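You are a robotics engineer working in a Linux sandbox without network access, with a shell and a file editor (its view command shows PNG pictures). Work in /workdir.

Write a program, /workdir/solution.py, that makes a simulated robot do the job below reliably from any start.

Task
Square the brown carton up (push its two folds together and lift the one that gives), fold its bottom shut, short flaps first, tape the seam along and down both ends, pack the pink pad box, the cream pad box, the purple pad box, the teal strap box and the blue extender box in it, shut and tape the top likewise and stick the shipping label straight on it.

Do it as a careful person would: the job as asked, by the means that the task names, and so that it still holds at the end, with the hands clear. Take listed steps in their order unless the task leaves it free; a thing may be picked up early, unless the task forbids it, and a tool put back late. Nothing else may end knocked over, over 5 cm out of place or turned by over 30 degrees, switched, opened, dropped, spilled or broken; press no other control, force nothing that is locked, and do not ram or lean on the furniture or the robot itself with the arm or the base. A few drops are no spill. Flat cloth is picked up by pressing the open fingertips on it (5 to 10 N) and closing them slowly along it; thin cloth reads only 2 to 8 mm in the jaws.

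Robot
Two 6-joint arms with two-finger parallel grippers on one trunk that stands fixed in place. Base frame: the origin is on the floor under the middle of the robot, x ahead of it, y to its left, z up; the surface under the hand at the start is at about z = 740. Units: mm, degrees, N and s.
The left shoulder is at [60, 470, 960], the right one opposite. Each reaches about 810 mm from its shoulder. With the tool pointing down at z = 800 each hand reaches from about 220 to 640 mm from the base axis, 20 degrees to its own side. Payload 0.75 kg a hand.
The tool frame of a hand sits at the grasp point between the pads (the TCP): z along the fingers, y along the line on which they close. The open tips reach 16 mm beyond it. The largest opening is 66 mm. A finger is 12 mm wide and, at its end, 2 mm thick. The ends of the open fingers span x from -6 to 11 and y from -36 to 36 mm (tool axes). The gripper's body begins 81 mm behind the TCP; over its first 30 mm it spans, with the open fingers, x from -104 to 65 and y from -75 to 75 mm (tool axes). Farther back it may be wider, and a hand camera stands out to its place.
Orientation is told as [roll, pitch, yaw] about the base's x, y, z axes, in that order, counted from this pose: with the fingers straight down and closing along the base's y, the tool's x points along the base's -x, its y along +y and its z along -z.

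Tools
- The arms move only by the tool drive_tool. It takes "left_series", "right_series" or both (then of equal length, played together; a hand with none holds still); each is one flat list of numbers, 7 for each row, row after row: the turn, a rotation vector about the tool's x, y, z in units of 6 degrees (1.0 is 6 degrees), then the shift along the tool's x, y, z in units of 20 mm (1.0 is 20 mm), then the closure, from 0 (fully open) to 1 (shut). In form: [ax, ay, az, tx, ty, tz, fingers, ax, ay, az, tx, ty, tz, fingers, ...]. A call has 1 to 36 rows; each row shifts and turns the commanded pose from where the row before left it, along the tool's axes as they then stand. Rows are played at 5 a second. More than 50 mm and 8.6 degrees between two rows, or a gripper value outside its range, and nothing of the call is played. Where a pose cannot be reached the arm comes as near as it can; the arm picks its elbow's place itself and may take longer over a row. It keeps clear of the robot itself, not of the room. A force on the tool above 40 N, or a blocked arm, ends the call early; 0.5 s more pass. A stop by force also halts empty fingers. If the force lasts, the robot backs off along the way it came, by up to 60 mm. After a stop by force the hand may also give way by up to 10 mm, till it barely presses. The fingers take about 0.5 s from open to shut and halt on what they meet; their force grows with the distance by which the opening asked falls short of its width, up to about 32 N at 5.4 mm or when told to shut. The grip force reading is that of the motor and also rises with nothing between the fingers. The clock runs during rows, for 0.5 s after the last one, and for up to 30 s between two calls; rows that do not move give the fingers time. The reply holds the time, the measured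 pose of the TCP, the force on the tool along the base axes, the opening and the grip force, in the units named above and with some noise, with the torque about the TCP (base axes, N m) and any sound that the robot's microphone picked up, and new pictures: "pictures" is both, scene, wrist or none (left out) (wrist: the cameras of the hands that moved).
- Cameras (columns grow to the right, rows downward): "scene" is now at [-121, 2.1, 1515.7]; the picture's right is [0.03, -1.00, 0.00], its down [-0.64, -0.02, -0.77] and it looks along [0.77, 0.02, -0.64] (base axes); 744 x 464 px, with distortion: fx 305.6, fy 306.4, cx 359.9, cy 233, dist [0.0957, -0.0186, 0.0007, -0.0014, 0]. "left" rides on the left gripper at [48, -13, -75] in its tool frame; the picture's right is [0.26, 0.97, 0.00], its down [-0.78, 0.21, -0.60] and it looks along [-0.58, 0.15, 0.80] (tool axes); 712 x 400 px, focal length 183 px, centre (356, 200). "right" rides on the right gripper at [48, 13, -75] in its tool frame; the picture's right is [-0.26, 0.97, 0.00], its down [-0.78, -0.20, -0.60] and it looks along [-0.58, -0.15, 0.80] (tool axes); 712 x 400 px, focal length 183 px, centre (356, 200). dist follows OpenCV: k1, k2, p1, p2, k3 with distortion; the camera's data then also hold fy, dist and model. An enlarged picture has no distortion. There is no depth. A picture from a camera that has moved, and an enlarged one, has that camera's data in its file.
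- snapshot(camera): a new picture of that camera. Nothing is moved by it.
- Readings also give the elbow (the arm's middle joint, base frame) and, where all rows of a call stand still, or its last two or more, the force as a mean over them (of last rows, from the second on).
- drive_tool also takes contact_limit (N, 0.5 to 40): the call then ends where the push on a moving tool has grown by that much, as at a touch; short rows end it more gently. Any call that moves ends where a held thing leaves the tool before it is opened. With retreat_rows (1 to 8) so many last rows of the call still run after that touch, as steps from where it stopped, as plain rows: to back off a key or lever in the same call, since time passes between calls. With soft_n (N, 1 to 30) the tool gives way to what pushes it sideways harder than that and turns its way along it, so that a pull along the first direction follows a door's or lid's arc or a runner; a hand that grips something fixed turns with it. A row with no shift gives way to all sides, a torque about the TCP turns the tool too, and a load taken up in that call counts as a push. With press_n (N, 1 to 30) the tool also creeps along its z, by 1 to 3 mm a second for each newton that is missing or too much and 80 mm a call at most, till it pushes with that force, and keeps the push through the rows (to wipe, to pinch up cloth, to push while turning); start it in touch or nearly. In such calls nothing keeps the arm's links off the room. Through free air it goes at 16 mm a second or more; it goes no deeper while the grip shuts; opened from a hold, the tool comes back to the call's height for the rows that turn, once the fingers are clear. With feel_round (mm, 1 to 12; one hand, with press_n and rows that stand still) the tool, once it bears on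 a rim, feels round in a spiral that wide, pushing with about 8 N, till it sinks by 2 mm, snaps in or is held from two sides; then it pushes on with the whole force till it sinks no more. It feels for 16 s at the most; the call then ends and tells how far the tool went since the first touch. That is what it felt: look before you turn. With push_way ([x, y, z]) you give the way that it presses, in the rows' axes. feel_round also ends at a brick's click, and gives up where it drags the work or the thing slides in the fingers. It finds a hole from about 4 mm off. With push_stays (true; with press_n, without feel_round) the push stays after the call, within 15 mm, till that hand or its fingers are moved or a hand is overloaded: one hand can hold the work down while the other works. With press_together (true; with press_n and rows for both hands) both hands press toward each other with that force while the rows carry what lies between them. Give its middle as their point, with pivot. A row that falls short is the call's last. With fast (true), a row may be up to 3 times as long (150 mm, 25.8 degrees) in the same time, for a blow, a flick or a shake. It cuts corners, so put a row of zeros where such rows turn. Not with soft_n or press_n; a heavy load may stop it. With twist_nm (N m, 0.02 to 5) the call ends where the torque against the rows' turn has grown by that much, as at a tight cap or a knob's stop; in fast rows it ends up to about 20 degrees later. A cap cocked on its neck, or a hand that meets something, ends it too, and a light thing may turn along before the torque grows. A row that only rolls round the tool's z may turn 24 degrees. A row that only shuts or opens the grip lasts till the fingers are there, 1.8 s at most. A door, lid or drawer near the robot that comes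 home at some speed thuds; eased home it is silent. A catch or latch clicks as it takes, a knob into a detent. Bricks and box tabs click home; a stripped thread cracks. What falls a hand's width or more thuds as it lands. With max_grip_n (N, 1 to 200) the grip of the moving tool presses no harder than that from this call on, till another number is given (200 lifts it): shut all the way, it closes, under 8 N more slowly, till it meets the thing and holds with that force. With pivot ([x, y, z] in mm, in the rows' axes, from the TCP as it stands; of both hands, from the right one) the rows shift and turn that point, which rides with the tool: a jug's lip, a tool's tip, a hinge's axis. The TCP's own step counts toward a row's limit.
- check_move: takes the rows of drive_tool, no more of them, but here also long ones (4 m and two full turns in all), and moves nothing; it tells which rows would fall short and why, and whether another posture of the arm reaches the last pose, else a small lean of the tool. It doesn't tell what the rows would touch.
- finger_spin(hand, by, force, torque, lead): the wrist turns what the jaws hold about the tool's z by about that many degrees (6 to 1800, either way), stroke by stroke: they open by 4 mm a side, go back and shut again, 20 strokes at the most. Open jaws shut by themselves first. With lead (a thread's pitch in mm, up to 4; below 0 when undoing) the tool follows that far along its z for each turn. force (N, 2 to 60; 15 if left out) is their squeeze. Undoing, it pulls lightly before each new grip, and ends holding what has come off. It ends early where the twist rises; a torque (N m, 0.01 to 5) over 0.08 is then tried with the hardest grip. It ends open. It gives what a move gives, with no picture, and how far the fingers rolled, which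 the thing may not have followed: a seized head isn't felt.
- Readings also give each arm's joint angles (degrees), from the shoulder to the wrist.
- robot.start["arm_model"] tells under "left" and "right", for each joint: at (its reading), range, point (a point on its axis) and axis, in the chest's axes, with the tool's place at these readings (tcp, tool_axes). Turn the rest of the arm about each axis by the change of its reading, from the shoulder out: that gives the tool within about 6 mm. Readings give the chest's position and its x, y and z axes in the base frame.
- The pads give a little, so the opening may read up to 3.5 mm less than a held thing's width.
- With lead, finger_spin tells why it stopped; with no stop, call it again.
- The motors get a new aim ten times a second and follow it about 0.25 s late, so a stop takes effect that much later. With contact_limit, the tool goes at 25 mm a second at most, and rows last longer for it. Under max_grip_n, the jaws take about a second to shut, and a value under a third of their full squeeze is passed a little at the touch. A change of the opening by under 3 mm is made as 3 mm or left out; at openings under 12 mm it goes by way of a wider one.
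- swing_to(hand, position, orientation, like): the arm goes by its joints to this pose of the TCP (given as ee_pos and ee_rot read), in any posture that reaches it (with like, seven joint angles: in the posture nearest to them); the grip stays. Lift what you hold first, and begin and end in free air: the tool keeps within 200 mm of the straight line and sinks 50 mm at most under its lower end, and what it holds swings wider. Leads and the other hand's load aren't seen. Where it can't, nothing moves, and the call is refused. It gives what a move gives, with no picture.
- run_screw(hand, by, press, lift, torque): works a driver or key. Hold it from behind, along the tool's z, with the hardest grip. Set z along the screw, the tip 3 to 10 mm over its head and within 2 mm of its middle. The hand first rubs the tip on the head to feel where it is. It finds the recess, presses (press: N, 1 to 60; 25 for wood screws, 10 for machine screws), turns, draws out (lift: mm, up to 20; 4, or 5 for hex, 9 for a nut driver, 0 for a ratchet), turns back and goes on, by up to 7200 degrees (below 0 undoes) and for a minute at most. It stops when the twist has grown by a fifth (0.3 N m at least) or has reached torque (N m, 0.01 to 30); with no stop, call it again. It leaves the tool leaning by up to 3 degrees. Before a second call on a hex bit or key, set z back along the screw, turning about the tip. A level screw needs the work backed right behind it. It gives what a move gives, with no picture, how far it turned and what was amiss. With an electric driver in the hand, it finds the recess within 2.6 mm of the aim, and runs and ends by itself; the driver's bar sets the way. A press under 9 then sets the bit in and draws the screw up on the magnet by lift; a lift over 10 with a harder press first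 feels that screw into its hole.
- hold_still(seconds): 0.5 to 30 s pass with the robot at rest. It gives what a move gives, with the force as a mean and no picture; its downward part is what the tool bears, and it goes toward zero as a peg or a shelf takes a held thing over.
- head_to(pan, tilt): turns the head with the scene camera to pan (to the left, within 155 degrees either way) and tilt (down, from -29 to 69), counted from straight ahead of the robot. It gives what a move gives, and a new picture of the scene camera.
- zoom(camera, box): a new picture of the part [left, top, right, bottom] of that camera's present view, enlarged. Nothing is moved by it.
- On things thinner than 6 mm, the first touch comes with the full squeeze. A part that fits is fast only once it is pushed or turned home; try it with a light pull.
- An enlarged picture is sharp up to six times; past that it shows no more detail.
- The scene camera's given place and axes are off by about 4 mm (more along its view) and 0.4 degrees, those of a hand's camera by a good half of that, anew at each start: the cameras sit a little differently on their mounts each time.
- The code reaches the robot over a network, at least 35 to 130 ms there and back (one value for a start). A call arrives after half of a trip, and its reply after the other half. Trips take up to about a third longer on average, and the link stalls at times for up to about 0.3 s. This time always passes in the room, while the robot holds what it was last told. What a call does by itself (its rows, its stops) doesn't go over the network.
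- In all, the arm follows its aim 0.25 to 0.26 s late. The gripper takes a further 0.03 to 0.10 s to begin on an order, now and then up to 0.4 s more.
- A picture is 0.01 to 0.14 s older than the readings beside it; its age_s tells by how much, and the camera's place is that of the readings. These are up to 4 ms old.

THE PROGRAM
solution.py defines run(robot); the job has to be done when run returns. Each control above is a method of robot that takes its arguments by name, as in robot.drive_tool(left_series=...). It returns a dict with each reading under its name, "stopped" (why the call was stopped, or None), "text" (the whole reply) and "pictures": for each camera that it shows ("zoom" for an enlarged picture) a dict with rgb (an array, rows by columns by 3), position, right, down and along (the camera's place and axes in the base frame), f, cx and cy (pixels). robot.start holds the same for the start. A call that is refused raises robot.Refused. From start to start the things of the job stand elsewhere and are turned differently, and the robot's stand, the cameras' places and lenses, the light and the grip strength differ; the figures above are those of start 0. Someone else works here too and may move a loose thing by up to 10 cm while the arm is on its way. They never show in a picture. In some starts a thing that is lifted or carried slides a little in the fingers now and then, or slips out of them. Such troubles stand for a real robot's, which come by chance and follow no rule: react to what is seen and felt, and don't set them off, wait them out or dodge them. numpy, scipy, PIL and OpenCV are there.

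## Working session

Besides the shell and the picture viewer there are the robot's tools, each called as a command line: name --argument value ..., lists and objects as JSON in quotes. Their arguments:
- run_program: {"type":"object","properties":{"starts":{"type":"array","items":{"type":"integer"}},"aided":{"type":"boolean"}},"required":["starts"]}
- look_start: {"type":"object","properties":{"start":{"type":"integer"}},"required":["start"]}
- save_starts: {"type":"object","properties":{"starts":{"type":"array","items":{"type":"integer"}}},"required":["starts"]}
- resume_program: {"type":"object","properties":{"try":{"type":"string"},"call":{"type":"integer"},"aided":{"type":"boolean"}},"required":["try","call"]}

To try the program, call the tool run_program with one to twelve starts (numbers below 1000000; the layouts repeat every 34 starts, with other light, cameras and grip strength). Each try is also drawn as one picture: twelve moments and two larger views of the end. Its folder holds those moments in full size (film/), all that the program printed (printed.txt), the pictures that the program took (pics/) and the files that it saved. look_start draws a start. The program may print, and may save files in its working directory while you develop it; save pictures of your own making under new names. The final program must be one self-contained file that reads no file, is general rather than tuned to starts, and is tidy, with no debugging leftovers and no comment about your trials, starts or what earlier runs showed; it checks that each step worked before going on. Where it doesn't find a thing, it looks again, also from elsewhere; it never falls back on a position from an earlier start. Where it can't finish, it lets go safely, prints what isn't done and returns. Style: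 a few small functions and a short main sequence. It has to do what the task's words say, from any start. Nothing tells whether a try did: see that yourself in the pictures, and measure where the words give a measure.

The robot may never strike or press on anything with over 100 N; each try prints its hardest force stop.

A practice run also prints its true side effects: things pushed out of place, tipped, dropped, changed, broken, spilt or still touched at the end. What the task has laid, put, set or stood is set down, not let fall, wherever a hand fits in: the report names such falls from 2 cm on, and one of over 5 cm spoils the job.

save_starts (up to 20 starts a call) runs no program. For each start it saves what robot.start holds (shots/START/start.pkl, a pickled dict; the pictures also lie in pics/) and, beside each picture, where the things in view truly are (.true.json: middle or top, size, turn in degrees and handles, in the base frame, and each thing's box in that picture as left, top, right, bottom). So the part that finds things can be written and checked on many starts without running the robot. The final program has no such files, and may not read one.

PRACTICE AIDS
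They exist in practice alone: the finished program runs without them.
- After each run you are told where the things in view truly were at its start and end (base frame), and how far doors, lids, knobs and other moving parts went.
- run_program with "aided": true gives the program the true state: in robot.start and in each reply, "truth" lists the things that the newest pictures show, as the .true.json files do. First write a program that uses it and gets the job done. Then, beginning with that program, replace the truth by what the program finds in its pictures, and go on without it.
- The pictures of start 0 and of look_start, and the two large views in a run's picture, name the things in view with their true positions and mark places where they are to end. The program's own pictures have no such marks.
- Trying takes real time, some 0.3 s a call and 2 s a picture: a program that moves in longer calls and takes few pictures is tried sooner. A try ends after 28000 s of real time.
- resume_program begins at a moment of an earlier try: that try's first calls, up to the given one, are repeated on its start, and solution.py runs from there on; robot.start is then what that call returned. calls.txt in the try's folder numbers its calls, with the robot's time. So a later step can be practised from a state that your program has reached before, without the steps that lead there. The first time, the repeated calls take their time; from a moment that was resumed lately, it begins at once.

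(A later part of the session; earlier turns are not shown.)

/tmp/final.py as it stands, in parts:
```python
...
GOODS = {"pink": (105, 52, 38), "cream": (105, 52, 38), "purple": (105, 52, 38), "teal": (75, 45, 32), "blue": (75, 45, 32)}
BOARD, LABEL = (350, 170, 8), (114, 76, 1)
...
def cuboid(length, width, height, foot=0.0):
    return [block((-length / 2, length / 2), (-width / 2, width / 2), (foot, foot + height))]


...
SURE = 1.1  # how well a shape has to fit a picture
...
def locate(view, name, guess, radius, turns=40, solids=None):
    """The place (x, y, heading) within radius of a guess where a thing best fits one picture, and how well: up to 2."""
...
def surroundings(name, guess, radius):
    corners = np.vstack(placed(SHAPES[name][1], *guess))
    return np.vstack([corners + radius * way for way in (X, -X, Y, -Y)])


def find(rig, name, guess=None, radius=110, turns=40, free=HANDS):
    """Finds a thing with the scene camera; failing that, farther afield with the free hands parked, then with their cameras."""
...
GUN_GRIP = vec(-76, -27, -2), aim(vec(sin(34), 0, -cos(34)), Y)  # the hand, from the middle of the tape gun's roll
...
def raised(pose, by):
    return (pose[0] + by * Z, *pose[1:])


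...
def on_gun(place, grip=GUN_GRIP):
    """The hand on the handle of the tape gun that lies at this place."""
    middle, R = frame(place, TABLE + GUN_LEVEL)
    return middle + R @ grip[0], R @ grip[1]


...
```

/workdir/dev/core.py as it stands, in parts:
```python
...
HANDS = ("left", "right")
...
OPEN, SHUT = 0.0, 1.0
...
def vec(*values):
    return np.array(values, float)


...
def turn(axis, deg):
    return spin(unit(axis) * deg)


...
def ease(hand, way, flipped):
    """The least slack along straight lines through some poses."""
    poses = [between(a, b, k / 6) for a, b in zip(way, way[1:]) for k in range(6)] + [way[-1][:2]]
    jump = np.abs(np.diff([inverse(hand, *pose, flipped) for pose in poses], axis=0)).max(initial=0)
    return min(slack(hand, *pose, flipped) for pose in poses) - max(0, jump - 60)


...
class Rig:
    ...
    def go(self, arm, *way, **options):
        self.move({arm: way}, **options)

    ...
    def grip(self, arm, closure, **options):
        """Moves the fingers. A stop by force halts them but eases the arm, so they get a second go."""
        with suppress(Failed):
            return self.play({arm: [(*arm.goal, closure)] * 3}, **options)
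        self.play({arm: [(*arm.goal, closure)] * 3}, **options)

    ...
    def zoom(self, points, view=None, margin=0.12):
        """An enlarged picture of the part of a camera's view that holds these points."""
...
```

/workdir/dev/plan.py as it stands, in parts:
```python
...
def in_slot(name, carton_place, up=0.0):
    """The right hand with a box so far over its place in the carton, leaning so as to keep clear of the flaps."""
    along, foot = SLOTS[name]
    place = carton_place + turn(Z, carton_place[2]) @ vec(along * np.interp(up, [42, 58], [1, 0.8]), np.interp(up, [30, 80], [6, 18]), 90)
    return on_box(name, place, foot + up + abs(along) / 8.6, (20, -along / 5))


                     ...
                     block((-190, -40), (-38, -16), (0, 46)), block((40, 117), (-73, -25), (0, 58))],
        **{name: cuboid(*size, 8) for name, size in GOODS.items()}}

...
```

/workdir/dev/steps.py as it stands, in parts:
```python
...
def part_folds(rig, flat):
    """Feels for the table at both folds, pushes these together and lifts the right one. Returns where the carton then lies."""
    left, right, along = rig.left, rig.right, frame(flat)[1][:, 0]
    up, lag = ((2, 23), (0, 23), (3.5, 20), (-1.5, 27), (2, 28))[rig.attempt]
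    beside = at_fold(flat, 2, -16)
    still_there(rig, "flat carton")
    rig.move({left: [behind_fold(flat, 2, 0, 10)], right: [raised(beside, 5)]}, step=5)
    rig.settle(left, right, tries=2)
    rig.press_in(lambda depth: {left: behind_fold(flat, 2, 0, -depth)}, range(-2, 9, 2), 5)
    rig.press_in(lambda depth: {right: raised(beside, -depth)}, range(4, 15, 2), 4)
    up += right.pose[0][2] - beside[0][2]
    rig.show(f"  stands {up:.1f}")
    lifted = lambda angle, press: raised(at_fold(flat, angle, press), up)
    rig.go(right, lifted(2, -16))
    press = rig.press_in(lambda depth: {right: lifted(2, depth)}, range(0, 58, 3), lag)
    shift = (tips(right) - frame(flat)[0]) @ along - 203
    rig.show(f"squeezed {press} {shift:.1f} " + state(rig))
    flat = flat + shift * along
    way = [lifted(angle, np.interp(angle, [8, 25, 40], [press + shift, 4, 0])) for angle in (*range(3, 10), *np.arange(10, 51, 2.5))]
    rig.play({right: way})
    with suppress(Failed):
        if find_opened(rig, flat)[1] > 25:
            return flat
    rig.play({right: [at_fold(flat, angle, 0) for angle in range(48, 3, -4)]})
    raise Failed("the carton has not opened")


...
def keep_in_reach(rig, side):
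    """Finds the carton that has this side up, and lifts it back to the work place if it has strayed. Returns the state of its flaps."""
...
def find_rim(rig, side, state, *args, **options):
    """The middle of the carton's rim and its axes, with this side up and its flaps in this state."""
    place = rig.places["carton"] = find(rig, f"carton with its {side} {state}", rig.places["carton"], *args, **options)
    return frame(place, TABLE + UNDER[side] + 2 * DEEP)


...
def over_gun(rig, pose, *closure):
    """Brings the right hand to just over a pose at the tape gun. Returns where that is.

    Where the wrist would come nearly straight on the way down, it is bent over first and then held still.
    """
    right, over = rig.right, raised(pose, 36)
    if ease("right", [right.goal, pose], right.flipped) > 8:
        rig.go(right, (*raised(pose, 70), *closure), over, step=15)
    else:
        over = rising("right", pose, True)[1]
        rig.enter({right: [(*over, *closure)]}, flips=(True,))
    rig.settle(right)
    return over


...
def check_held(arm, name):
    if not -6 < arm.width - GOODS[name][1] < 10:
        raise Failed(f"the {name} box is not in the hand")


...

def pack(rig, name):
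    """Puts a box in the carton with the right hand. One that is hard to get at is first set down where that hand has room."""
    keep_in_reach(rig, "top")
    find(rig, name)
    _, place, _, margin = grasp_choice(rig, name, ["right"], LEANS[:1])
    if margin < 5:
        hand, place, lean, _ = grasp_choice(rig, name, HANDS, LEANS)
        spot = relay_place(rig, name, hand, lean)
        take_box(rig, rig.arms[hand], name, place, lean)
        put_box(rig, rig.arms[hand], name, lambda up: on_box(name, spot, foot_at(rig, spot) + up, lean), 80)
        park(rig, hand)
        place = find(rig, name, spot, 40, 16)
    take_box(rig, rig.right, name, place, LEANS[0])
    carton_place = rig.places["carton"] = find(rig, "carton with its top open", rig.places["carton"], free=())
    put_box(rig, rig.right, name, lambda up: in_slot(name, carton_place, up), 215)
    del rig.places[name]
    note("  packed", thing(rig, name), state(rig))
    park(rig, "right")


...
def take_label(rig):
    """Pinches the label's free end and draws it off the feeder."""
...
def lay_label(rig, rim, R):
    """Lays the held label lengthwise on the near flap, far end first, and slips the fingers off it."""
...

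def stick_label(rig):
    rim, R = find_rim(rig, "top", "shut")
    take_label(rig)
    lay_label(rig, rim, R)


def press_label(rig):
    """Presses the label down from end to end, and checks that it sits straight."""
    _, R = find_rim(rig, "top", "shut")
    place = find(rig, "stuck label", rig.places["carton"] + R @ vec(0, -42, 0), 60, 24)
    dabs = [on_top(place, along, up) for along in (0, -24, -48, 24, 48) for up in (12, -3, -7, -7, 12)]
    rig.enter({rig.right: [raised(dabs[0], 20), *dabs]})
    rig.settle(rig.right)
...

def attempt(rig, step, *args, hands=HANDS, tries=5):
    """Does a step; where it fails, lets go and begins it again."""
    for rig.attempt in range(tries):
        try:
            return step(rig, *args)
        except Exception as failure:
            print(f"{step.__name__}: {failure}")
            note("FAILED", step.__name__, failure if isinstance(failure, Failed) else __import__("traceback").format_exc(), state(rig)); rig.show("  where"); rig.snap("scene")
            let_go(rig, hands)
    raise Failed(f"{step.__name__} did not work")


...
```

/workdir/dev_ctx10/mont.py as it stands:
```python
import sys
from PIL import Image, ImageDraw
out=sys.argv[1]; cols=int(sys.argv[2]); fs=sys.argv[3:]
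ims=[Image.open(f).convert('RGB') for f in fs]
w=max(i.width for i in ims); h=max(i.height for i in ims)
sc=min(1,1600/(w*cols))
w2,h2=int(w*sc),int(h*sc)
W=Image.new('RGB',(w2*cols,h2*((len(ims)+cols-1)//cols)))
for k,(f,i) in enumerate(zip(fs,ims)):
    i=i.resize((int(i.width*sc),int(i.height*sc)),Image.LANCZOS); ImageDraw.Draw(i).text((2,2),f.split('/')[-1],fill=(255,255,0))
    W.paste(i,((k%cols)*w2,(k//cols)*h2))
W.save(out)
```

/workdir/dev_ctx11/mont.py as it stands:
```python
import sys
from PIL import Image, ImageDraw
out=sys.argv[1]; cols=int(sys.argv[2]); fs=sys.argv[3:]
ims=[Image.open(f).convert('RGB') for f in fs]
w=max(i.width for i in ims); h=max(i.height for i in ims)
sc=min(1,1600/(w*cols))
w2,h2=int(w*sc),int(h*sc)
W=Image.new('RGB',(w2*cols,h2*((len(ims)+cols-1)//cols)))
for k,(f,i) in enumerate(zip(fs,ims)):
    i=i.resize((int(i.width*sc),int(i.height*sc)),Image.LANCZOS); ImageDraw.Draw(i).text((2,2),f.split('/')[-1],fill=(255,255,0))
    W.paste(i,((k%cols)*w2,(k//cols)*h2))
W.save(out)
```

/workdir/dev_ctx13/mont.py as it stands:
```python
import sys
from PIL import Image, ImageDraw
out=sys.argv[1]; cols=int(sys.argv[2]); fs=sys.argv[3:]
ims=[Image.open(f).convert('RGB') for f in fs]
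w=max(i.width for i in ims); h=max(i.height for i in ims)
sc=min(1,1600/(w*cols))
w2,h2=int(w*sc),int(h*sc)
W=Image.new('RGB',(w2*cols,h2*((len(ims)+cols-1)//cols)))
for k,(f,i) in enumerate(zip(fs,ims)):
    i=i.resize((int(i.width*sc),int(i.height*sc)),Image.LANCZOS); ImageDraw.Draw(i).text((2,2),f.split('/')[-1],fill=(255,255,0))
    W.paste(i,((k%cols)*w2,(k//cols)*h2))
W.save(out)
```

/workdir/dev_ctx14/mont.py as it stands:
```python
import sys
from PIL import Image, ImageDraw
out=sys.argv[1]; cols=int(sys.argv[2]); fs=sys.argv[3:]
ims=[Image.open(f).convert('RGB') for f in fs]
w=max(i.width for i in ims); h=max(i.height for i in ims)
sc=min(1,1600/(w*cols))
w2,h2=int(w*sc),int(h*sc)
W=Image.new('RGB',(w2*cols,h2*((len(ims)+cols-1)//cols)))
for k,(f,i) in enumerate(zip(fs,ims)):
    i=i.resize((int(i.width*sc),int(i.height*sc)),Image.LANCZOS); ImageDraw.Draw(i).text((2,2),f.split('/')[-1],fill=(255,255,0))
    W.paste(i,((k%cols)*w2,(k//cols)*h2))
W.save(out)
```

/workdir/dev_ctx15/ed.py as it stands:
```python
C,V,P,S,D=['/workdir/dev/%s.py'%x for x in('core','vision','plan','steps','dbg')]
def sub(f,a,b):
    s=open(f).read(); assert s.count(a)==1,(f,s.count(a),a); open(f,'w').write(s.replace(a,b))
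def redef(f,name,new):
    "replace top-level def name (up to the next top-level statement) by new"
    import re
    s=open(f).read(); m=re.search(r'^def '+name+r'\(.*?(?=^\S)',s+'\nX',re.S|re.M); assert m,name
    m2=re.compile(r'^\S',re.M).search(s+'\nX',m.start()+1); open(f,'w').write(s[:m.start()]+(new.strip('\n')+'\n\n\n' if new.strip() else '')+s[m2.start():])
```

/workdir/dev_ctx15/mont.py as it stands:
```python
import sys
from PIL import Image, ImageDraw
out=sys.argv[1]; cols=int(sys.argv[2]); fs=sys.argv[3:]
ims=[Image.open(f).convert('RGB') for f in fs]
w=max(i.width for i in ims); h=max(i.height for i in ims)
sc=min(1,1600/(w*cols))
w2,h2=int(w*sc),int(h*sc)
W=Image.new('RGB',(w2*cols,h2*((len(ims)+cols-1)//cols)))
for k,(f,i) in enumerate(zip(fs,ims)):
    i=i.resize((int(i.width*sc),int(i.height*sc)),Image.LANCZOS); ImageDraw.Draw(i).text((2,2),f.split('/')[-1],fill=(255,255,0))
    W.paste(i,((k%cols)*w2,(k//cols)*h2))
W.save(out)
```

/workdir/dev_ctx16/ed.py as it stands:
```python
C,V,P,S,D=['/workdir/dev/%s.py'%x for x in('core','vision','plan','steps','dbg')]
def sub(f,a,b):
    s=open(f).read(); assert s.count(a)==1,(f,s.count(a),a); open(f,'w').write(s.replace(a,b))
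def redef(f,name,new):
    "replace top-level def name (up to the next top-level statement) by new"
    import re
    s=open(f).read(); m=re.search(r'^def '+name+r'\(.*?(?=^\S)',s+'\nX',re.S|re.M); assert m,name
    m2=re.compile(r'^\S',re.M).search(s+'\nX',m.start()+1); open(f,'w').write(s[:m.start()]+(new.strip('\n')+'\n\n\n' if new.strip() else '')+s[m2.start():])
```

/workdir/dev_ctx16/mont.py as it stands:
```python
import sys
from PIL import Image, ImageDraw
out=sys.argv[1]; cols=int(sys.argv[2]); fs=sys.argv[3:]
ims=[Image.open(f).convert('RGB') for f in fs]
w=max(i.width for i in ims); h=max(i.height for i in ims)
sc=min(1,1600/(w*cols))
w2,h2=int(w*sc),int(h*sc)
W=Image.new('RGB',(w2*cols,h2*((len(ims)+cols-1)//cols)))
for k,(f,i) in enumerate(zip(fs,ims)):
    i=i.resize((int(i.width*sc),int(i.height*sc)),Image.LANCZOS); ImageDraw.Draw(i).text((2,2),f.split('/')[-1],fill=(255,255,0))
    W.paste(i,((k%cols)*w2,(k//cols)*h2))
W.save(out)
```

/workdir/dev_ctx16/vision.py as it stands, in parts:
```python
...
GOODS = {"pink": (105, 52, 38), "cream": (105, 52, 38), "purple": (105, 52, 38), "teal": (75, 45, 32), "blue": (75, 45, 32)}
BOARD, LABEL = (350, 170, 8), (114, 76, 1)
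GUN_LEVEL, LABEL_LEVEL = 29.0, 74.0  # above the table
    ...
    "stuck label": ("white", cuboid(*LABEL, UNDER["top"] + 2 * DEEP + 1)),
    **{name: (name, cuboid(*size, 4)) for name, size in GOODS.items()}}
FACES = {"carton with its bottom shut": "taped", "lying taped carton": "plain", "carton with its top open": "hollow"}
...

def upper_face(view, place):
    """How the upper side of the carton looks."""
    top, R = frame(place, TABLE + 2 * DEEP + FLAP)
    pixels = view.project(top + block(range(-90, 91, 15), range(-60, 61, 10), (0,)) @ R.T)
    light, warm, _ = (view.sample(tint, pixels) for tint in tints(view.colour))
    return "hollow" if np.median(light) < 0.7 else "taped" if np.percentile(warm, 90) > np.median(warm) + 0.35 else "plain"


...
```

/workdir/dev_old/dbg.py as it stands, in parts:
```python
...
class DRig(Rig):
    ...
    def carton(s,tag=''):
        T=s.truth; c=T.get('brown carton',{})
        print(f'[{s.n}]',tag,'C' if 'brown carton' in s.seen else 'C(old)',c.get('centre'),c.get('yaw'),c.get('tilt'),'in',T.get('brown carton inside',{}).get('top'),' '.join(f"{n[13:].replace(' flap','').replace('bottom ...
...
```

```bash
cd /workdir && cat > dev/seq.py <<'EOF'
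"""seq.py RUN a b: compact list of calls with the pictures' names"""
import sys,glob,os
r=sys.argv[1]; a,b=map(int,sys.argv[2:4])
L=[l.split() for l in open(f'/workdir/runs/{r}/calls.txt')]
calls=[int(l[0]) for l in L if l[-1] in('zoom','snapshot','head_to')]
pics=[os.path.basename(f)[:-4] for f in sorted(glob.glob(f'/workdir/runs/{r}/pics/*.png'),key=lambda f:int(os.path.basename(f).split('_')[0])) if not os.path.basename(f).startswith('000')]
pic=dict(zip(calls,pics))
print(' '.join(f"{l[0]}[{pic[int(l[0])]}]" if int(l[0]) in pic else f"{l[3][0]}{float(l[1])-float(p[1]):.1f}" for p,l in zip(L,L[1:]) if a<=int(l[0])<=b))
EOF
python3 dev/seq.py 108_start140 785 845; python3 - <<'EOF'
import glob,os
for n in(144,146,142,150):
    print(n,[os.path.basename(f) for f in sorted(glob.glob(f'/workdir/runs/108_start{n}/film/*'))])
EOF
```

```text
s1.7 s1.7 d1.4 788[848_zoom] d3.4 d1.5 d1.0 d1.0 d2.3 d1.4 d1.7 d2.5 s1.6 798[858_zoom] 799[859_zoom] 800[860_zoom] s1.7 s1.5 d1.9 804[864_left] d1.8 s1.8 s1.6 s1.7 d1.4 810[870_right] d1.9 s1.6 s1.5 814[874_zoom] 815[875_zoom] s1.6 s1.5 s1.4 d2.9 820[880_zoom] d1.6 d1.0 d2.1 d2.0 d1.2 d2.0 d1.3 d1.4 d1.2 d1.3 d1.2 d1.7 d1.2 d1.6 s1.2 d1.8 s1.4 s1.5 s1.4 840[901_zoom] 841[902_zoom] 842[903_zoom] s2.0 844[905_left] s1.9
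144 ['00_0s.png', '01_44s.png', '02_79s.png', '03_136s.png', '04_221s.png', '05_307s.png', '06_475s.png', '07_618s.png', '08_761s.png', '09_936s.png', '10_1094s.png', '11_1306s.png']
146 ['00_0s.png', '01_45s.png', '02_90s.png', '03_138s.png', '04_215s.png', '05_331s.png', '06_504s.png', '07_657s.png', '08_810s.png', '09_954s.png', '10_1176s.png', '11_1437s.png']
142 ['00_0s.png', '01_45s.png', '02_92s.png', '03_150s.png', '04_234s.png', '05_360s.png', '06_589s.png', '07_727s.png', '08_897s.png', '09_1106s.png', '10_1365s.png', '11_1666s.png']
150 ['00_0s.png', '01_46s.png', '02_93s.png', '03_149s.png', '04_237s.png', '05_367s.png', '06_504s.png', '07_654s.png', '08_805s.png', '09_992s.png', '10_1224s.png', '11_1432s.png']
```

```bash
cd /workdir && python3 dev/seq.py 108_start140 845 858; P=runs/108_start140/pics; python3 dev/mont.py view/a.png 2 $P/880_zoom.png $P/903_zoom.png $P/914_right.png $P/918_right.png | tail -1
```

```text
s1.9 s1.5 s1.4 848[909_left] s1.4 s1.4 s1.6 s1.5 853[914_right] s1.6 s1.5 s2.0 857[918_right] s1.9
```

View /workdir/view/a.png

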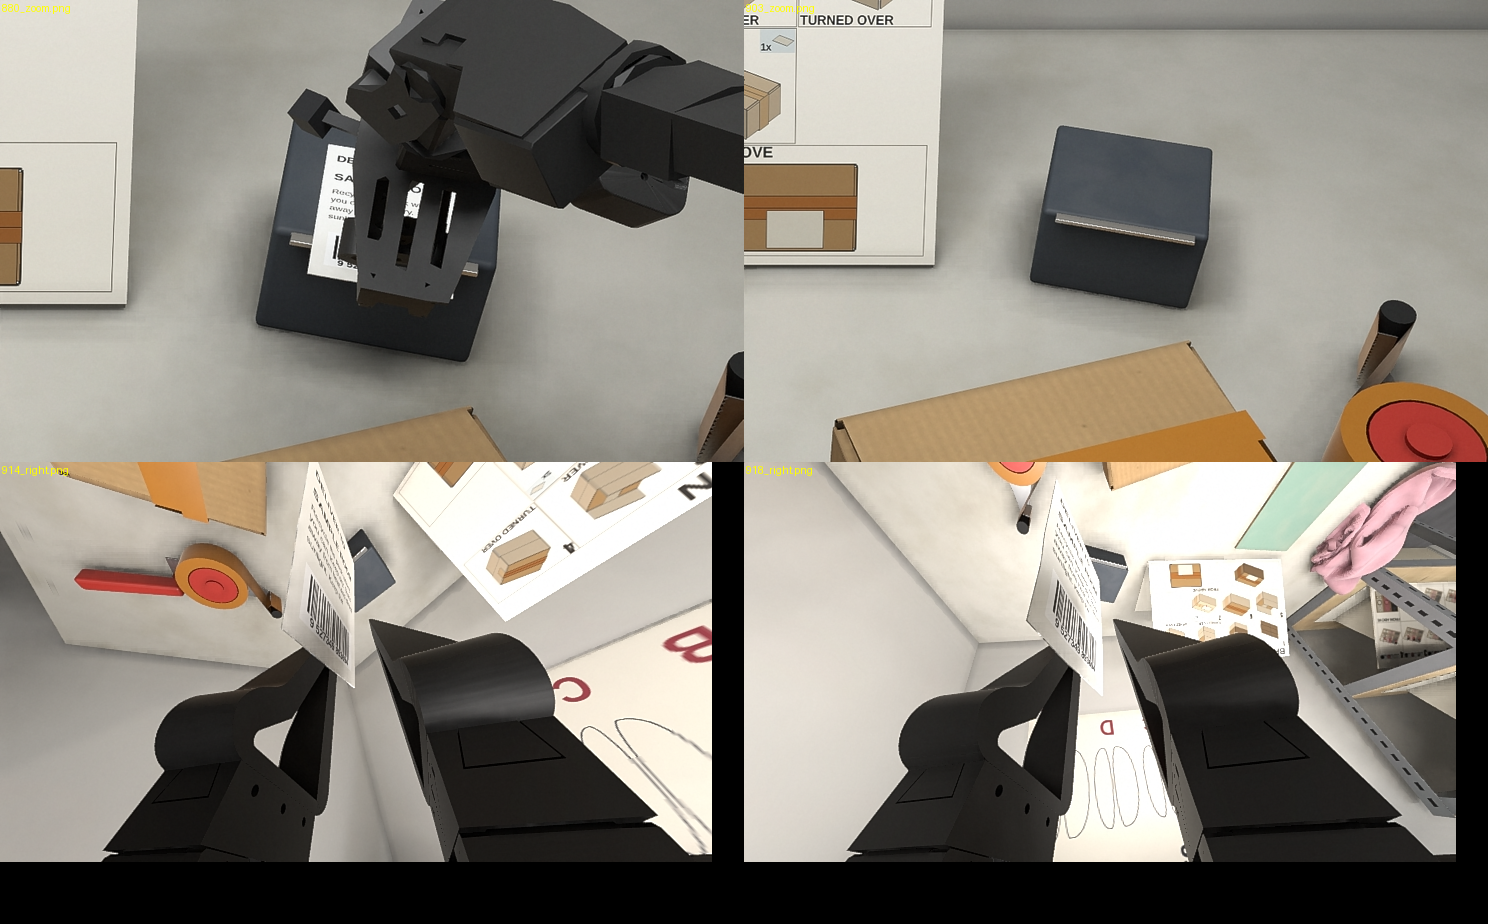

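```bash
cd /workdir && python3 dev/seq.py 108_start144 325 400; echo; python3 dev/seq.py 108_start146 640 770
```

```text
d1.7 s1.6 s1.5 s1.5 s1.5 d1.4 331[371_zoom] d1.3 s1.6 d1.8 d1.3 d1.6 d1.4 d0.7 s1.4 d1.4 341[382_zoom] d1.4 s1.4 s1.4 s1.4 d2.8 d1.0 d0.9 d1.0 d1.9 d1.4 d1.1 d2.7 s1.4 s1.3 s1.4 s1.3 s1.4 359[401_zoom] 360[402_zoom] s2.2 362[404_right] s1.4 s1.4 d1.5 d1.4 d1.3 d1.4 s1.1 s1.0 371[413_zoom] 372[414_zoom] 373[415_zoom] 374[416_zoom] s2.0 d1.4 377[419_left] d1.1 s1.7 s1.5 s1.6 d1.1 383[426_right] d1.0 s1.5 s1.5 387[430_zoom] 388[431_zoom] s1.6 s1.4 s1.4 s1.3 s1.5 s1.4 s1.4 s1.4 s1.4 s1.5 d2.3 400[444_zoom]

d1.4 d1.8 d2.1 d2.2 s1.2 s1.2 646[700_zoom] s1.4 s1.2 d2.6 d1.2 d1.0 652[707_right] d1.1 654[709_right] d1.9 d2.3 d1.8 d2.4 659[714_zoom] s1.6 d1.2 d1.0 d0.9 d4.4 d1.4 d1.2 d4.6 d1.1 s1.5 670[725_zoom] 671[726_zoom] 672[727_zoom] s2.1 s1.3 s1.4 s1.3 s1.4 s1.3 s1.4 d2.6 681[736_zoom] d4.0 h5.5 d3.9 d2.4 d1.1 d1.0 d1.0 d3.6 h2.5 d1.4 d1.6 d1.3 d1.8 d1.0 d3.2 d2.2 d1.9 d1.4 d1.3 d1.2 d1.4 d1.3 d1.6 d1.8 s1.5 s1.4 d1.0 s1.4 s1.4 s1.4 s1.4 s1.4 s1.4 715[772_zoom] 716[773_zoom] 717[774_zoom] s1.5 s1.3 s1.3 s1.3 s1.4 s1.5 s1.6 d3.1 726[783_zoom] d1.2 d0.9 d1.8 d0.8 d0.8 d0.7 d0.8 d0.8 d0.8 d7.2 d3.3 d2.0 s1.3 s1.4 s1.4 s1.4 s1.5 s1.6 745[802_zoom] 746[803_zoom] 747[804_zoom] s2.0 s1.4 s1.3 s1.4 s1.3 s1.4 s1.4 d2.2 756[814_zoom] d4.0 h5.5 d3.8 d2.6 d1.0 d1.0 d1.0 d3.6 h2.5 d1.4 d1.6 d1.4 d1.7 d1.0
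```

```bash
cd /workdir && cat > /tmp/ed4.py <<'EOF'
exec(open('dev/ed.py').read())
sub(S,'right.flipped) > 8:\n        rig.go(right, (*raised(pose, 70)','right.flipped) > 4:\n        rig.go(right, (*raised(pose, 70)')
sub(S,'hands=HANDS, tries=5):','hands=HANDS, tries=8):')
sub(S,'(2, 28))[rig.attempt]','(2, 28))[rig.attempt % 5]')
redef(S,'stick_label','''
def stick_label(rig):
    """Takes the label to the carton. If it is no longer on the feeder, nor on the carton, it sticks to a finger."""
    rim, R = find_rim(rig, "top", "shut")
    shows = lambda name, place: locate(rig.zoom(surroundings(name, place, 110), margin=0), name, place, 110)[1] > SURE
    if not rig.attempt or shows("label", rig.places["label"]):
        take_label(rig)
    elif shows("stuck label", rig.places["carton"]):
        return
    rig.grip(rig.right, SHUT)
    lay_label(rig, rim, R)
''')
# tipped boxes
sub(V,'BOARD, LABEL = ','BOXES = {**GOODS, **{f"tipped {name}": (length, height, width) for name, (length, width, height) in GOODS.items()}}\nBOARD, LABEL = ')
sub(V,'**{name: (name, cuboid(*size, 4)) for name, size in GOODS.items()}}','**{name: (name.split()[-1], cuboid(*size, 4)) for name, size in BOXES.items()}}')
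sub(V,'def upper_face(','''def find_box(rig, colour):
    """Finds the box of this colour. Returns its name, which tells whether it has been tipped onto its side."""
    names = colour, f"tipped {colour}"
    guess = next(rig.places.pop(name) for name in names if name in rig.places)
    view = rig.zoom(surroundings(colour, guess, 110), margin=0)
    upright, tipped = (locate(view, name, guess, 110)[1] for name in names)
    name = names[int(tipped > max(upright, SURE) + 0.3)]
    rig.places[name] = guess
    find(rig, name)
    return name


def upper_face(''')
s=open(P).read().replace('GOODS[name]','BOXES[name]').replace('for name, size in GOODS.items()','for name, size in BOXES.items()').replace('SLOTS[name]','SLOTS[name.split()[-1]]'); open(P,'w').write(s)
s=open(S).read().replace('GOODS[name]','BOXES[name]'); open(S,'w').write(s)
sub(S,'def pack(rig, name):','def pack(rig, colour):')
sub(S,'''    keep_in_reach(rig, "top")
    find(rig, name)
''','''    keep_in_reach(rig, "top")
    name = find_box(rig, colour)
''')
EOF
python3 /tmp/ed4.py; grep -n "^def thing" -A10 dev/dbg.py | cut -c1-200; grep -n "^def run" -A22 dev/dbg.py | cut -c1-170; cat > dev/g6.py <<'EOF'
exec(open('/workdir/dev/off.py').read())
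for y in(-560,-580,-593):
  print([round(ease('right',[raised(p,220),p],False)) for piv in(-16,-12,-8,-4,0,5,10) for p in [on_gun(vec(480,y,5),(GUN_GRIP[0],turn(Y,piv)@GUN_GRIP[1]))]])
EOF
python3 dev/g6.py
```

```text
38:def thing(g,key):
39-    return ' '.join(('' if n in g.seen else 'OLD ')+f"{t['centre']} yaw {t.get('yaw')} tilt {t.get('tilt')}" for n,t in g.truth.items() if key in n)
40-def savepic(name,rgb): cv2.imwrite(name,np.ascontiguousarray(rgb[:,:,::-1]))
41-def ck(name,**st):
42-    g=G
43-    while os.path.exists(f'ck_{name}.pkl'): name+='+'
44-    d={k:v for k,v in g.__dict__.items() if k not in('robot','arms','left','right','scene','reply')}
45-    d['reply']={k:v for k,v in g.reply.items() if k!='pictures'}
46-    d['_arms']={h:dict(a.__dict__) for h,a in g.arms.items()}
47-    d['_scene']={k:v for k,v in g.scene.__dict__.items() if k not in('rgb','colour')}; d['_shape']=g.scene.rgb.shape
48-    pickle.dump((d,st),open(f'ck_{name}.pkl','wb')); open(f'ck_{name}.txt','w').write(f"{g.n} {g.reply['clock']}")
57:def run(robot):
58-    global G
59-    G,st=restore(robot) if CK else (DRig(robot),{})
60-    env=globals(); env.update(st); env.update(g=G,rig=G,robot=robot)
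61-    try: exec(CODE,env)
62-    except Exception as e:
63-        note('EXC',traceback.format_exc()[-900:]); print('EXC',repr(e)[:200]); G.show('at exc'); note(state(G))
64-        try: G.snap('scene')
65-        except Exception: pass
66-
67-def R_yaw(R,yaw): return heading(R[:,0])+wrap(yaw-heading(R[:,0]),180)
68-def gunlog(g,rim=None,R=None,grip=None):
69-    if 'red tape gun' not in g.truth: return f'w {g.right.width} F {norm(g.right.force):.0f} miss {g.right.miss[:3]@R if rim is not None else 0}'
70-    A=g.right; T=g.truth['red tape gun']; O,ax=held_gun(A,grip or GUN_GRIP)
71-    c,h=np.array(T['centre']),np.array(T['handles'][0]); d=unit(c-h); n=unit(np.cross(d,ax[:,1])); a=turn(n,-10.6)@d; b=np.cross(n,a)
72-    s=f"pivot {np.degrees(np.arcsin(a@ax[:,2])):.1f} O-err {ax.T@(c+37*a+8.5*b-O)} w {A.width} {'' if 'red tape gun' in g.seen else 'OLD'}"
73-    if rim is None: return s
74-    C=g.truth['brown carton']; RT=turn(Z,R_yaw(R,C['yaw'])); cc=np.array(C['centre'],float)
75-    rimT=cc+RT[:,1]*86.75*np.sign((rim-cc)@RT[:,1]); rimT[2]=rim[2]
76-    lean=np.degrees(np.arctan2(a@R[:,0],-a[2])); tilt=np.degrees(np.arcsin(a@R[:,1]))
77-    u=unit(Z-(Z@d)*d); v=np.cross(d,u); k=np.clip(cos(T['tilt'])/u[2],-1,1); zz=max((k*u+s_*np.sqrt(1-k*k)*v for s_ in(1,-1)),key=lambda z:z@ax[:,2]); axis=np.degrees(
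78-    return f"w {A.width} l {lean:.0f} t {tilt:.0f} ax {axis} m {(A.miss[:3]@R).round()} true {(RT.T@(c+141*a-51.5*b-rimT)).round()} mine {(R.T@(O+ax@ROLLER-rim)).round
79-def away(g,rim,R,grip):
[2, 6, 11, 16, 14, 10, 8]
[5, 9, 15, 18, 15, 12, 10]
[6, 11, 17, 19, 16, 13, 11]
```

```bash
cd /workdir; ls; ls dev | head -80; cmp solution.py final_v1.py && echo same; wc solution.py
```

```text
dev
dev_ctx10
dev_ctx11
dev_ctx13
dev_ctx14
dev_ctx15
dev_ctx16
dev_ctx6
dev_ctx9
dev_old
final_v1.py
pics
runs
shots
solution.py
start0
view
build.py
clear.py
core.py
crop.py
dbg.py
e120.py
e30.py
e31.py
e32.py
e33.py
e40.py
e41.py
ed.py
ends.py
final.py
g1.py
g2.py
g3.npy
g3.py
g4.py
g5.py
g6.py
guns.json
kp.py
kpl.py
l2.sh
lay2.json
layouts.json
le.py
le.sh
lg.sh
m1.py
m2.py
m3.py
m4.py
m5.py
m6.py
m7.py
m8.py
m9.py
mont.py
off.py
old
plan.py
rend.py
rl.sh
see.sh
seq.py
steps.py
tl.sh
tp.sh
vision.py
x1.py
x2.py
x3.py
x4.py
x5.py
x6.py
x7.py
same
 1806 11512 85601 solution.py
```

```bash
cd /workdir; cat /tmp/ed4.py; cat dev/ed.py; cat dev/build.py; cat dev/final.py
```

```text
exec(open('dev/ed.py').read())
sub(S,'right.flipped) > 8:\n        rig.go(right, (*raised(pose, 70)','right.flipped) > 4:\n        rig.go(right, (*raised(pose, 70)')
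sub(S,'hands=HANDS, tries=5):','hands=HANDS, tries=8):')
sub(S,'(2, 28))[rig.attempt]','(2, 28))[rig.attempt % 5]')
redef(S,'stick_label','''
def stick_label(rig):
    """Takes the label to the carton. If it is no longer on the feeder, nor on the carton, it sticks to a finger."""
    rim, R = find_rim(rig, "top", "shut")
    shows = lambda name, place: locate(rig.zoom(surroundings(name, place, 110), margin=0), name, place, 110)[1] > SURE
    if not rig.attempt or shows("label", rig.places["label"]):
        take_label(rig)
    elif shows("stuck label", rig.places["carton"]):
        return
    rig.grip(rig.right, SHUT)
    lay_label(rig, rim, R)
''')
# tipped boxes
sub(V,'BOARD, LABEL = ','BOXES = {**GOODS, **{f"tipped {name}": (length, height, width) for name, (length, width, height) in GOODS.items()}}\nBOARD, LABEL = ')
sub(V,'**{name: (name, cuboid(*size, 4)) for name, size in GOODS.items()}}','**{name: (name.split()[-1], cuboid(*size, 4)) for name, size in BOXES.items()}}')
sub(V,'def upper_face(','''def find_box(rig, colour):
    """Finds the box of this colour. Returns its name, which tells whether it has been tipped onto its side."""
    names = colour, f"tipped {colour}"
    guess = next(rig.places.pop(name) for name in names if name in rig.places)
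    view = rig.zoom(surroundings(colour, guess, 110), margin=0)
    upright, tipped = (locate(view, name, guess, 110)[1] for name in names)
    name = names[int(tipped > max(upright, SURE) + 0.3)]
    rig.places[name] = guess
    find(rig, name)
    return name


def upper_face(''')
s=open(P).read().replace('GOODS[name]','BOXES[name]').replace('for name, size in GOODS.items()','for name, size in BOXES.items()').replace('SLOTS[name]','SLOTS[name.split()[-1]]'); open(P,'w').write(s)
s=open(S).read().replace('GOODS[name]','BOXES[name]'); open(S,'w').write(s)
sub(S,'def pack(rig, name):','def pack(rig, colour):')
sub(S,'''    keep_in_reach(rig, "top")
    find(rig, name)
''','''    keep_in_reach(rig, "top")
    name = find_box(rig, colour)
''')
C,V,P,S,D=['/workdir/dev/%s.py'%x for x in('core','vision','plan','steps','dbg')]
def sub(f,a,b):
    s=open(f).read(); assert s.count(a)==1,(f,s.count(a),a); open(f,'w').write(s.replace(a,b))
def redef(f,name,new):
    "replace top-level def name (up to the next top-level statement) by new"
    import re
    s=open(f).read(); m=re.search(r'^def '+name+r'\(.*?(?=^\S)',s+'\nX',re.S|re.M); assert m,name
    m2=re.compile(r'^\S',re.M).search(s+'\nX',m.start()+1); open(f,'w').write(s[:m.start()]+(new.strip('\n')+'\n\n\n' if new.strip() else '')+s[m2.start():])
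"""build.py 'stage code' [rundir ckname]...   (stage code is python run with g; ck('name') saves a checkpoint)"""
import sys,base64,zlib,os,glob
s=''.join(open(f'/workdir/dev/{p}.py').read() for p in ('core','vision','plan','steps','dbg'))
code=sys.argv[1]
if code.endswith('.py'): code=open('/workdir/dev/'+code).read()
s+='\nCODE='+repr(code)+'\nCK={}\n'
for run,name in zip(sys.argv[2::2],sys.argv[3::2]):
    d=sorted(glob.glob(f'/workdir/runs/{run}*'))[0]; n,t=open(f'{d}/ck_{name}.txt').read().split()
    s+=f'CK[{t}]="'+base64.b64encode(zlib.compress(open(f'{d}/ck_{name}.pkl','rb').read())).decode()+'"\n'
    print('resume',os.path.basename(d),'at',n,t)
open('/workdir/solution.py','w').write(s); compile(s,'s','exec'); compile(code,'c','exec')
"""Builds the final solution.py: the four parts without their logging; reports unused names and long lines."""
import ast,re,sys,builtins
s=''.join(open(f'/workdir/dev/{p}.py').read() for p in ('core','vision','plan','steps'))
lines=s.split('\n'); drop=set()
for n in ast.walk(ast.parse(s)):
    if isinstance(n,ast.Expr) and isinstance(n.value,ast.Call) and ast.unparse(n.value.func) in('note','rig.show','ck','self.show'):
        drop|=set(range(n.lineno-1,n.end_lineno))
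s='\n'.join(l for i,l in enumerate(lines) if i not in drop).rstrip('\n')+'\n'
tree=ast.parse(s)
loads=lambda t:{n.id for n in ast.walk(t) if isinstance(n,ast.Name) and isinstance(n.ctx,ast.Load)}
stores=lambda t:{n.id for n in ast.walk(t) if isinstance(n,ast.Name) and isinstance(n.ctx,ast.Store)}
top={n.name for n in tree.body if isinstance(n,(ast.FunctionDef,ast.ClassDef))}|set().union(*(stores(n) for n in tree.body if isinstance(n,ast.Assign)))
top|={(a.asname or a.name) for n in tree.body if isinstance(n,(ast.Import,ast.ImportFrom)) for a in n.names}
print('unused top:',top-loads(tree)-{'run'})
attrs={n.attr for n in ast.walk(tree) if isinstance(n,ast.Attribute) and isinstance(n.ctx,ast.Load)}
print('unused attrs:',{n.attr for n in ast.walk(tree) if isinstance(n,ast.Attribute)}-attrs,{m.name for c in tree.body if isinstance(c,ast.ClassDef) for m in c.body if isinstance(m,ast.FunctionDef)}-attrs-{'__init__'})
for f in [m for n in tree.body for m in (n.body if isinstance(n,ast.ClassDef) else [n]) if isinstance(m,ast.FunctionDef)]:
    args={a.arg for a in ast.walk(f) if isinstance(a,ast.arg)}; inner={n.name for n in ast.walk(f) if isinstance(n,ast.FunctionDef)}|{n.name for n in ast.walk(f) if isinstance(n,ast.ExceptHandler)}
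    un=(stores(f)|args)-loads(f)-{'_','self'}
    if un: print('unused in',f.name,un)
    un=loads(f)-stores(f)-args-inner-top-set(dir(builtins))
    if un: print('UNDEFINED in',f.name,un)
print(len(s.split('\n')),'lines;',sum(len(l)>140 for l in s.split('\n')),'over 140; longest',max(map(len,s.split('\n'))))
open(sys.argv[1] if len(sys.argv)>1 else '/workdir/solution.py','w').write(s)
```

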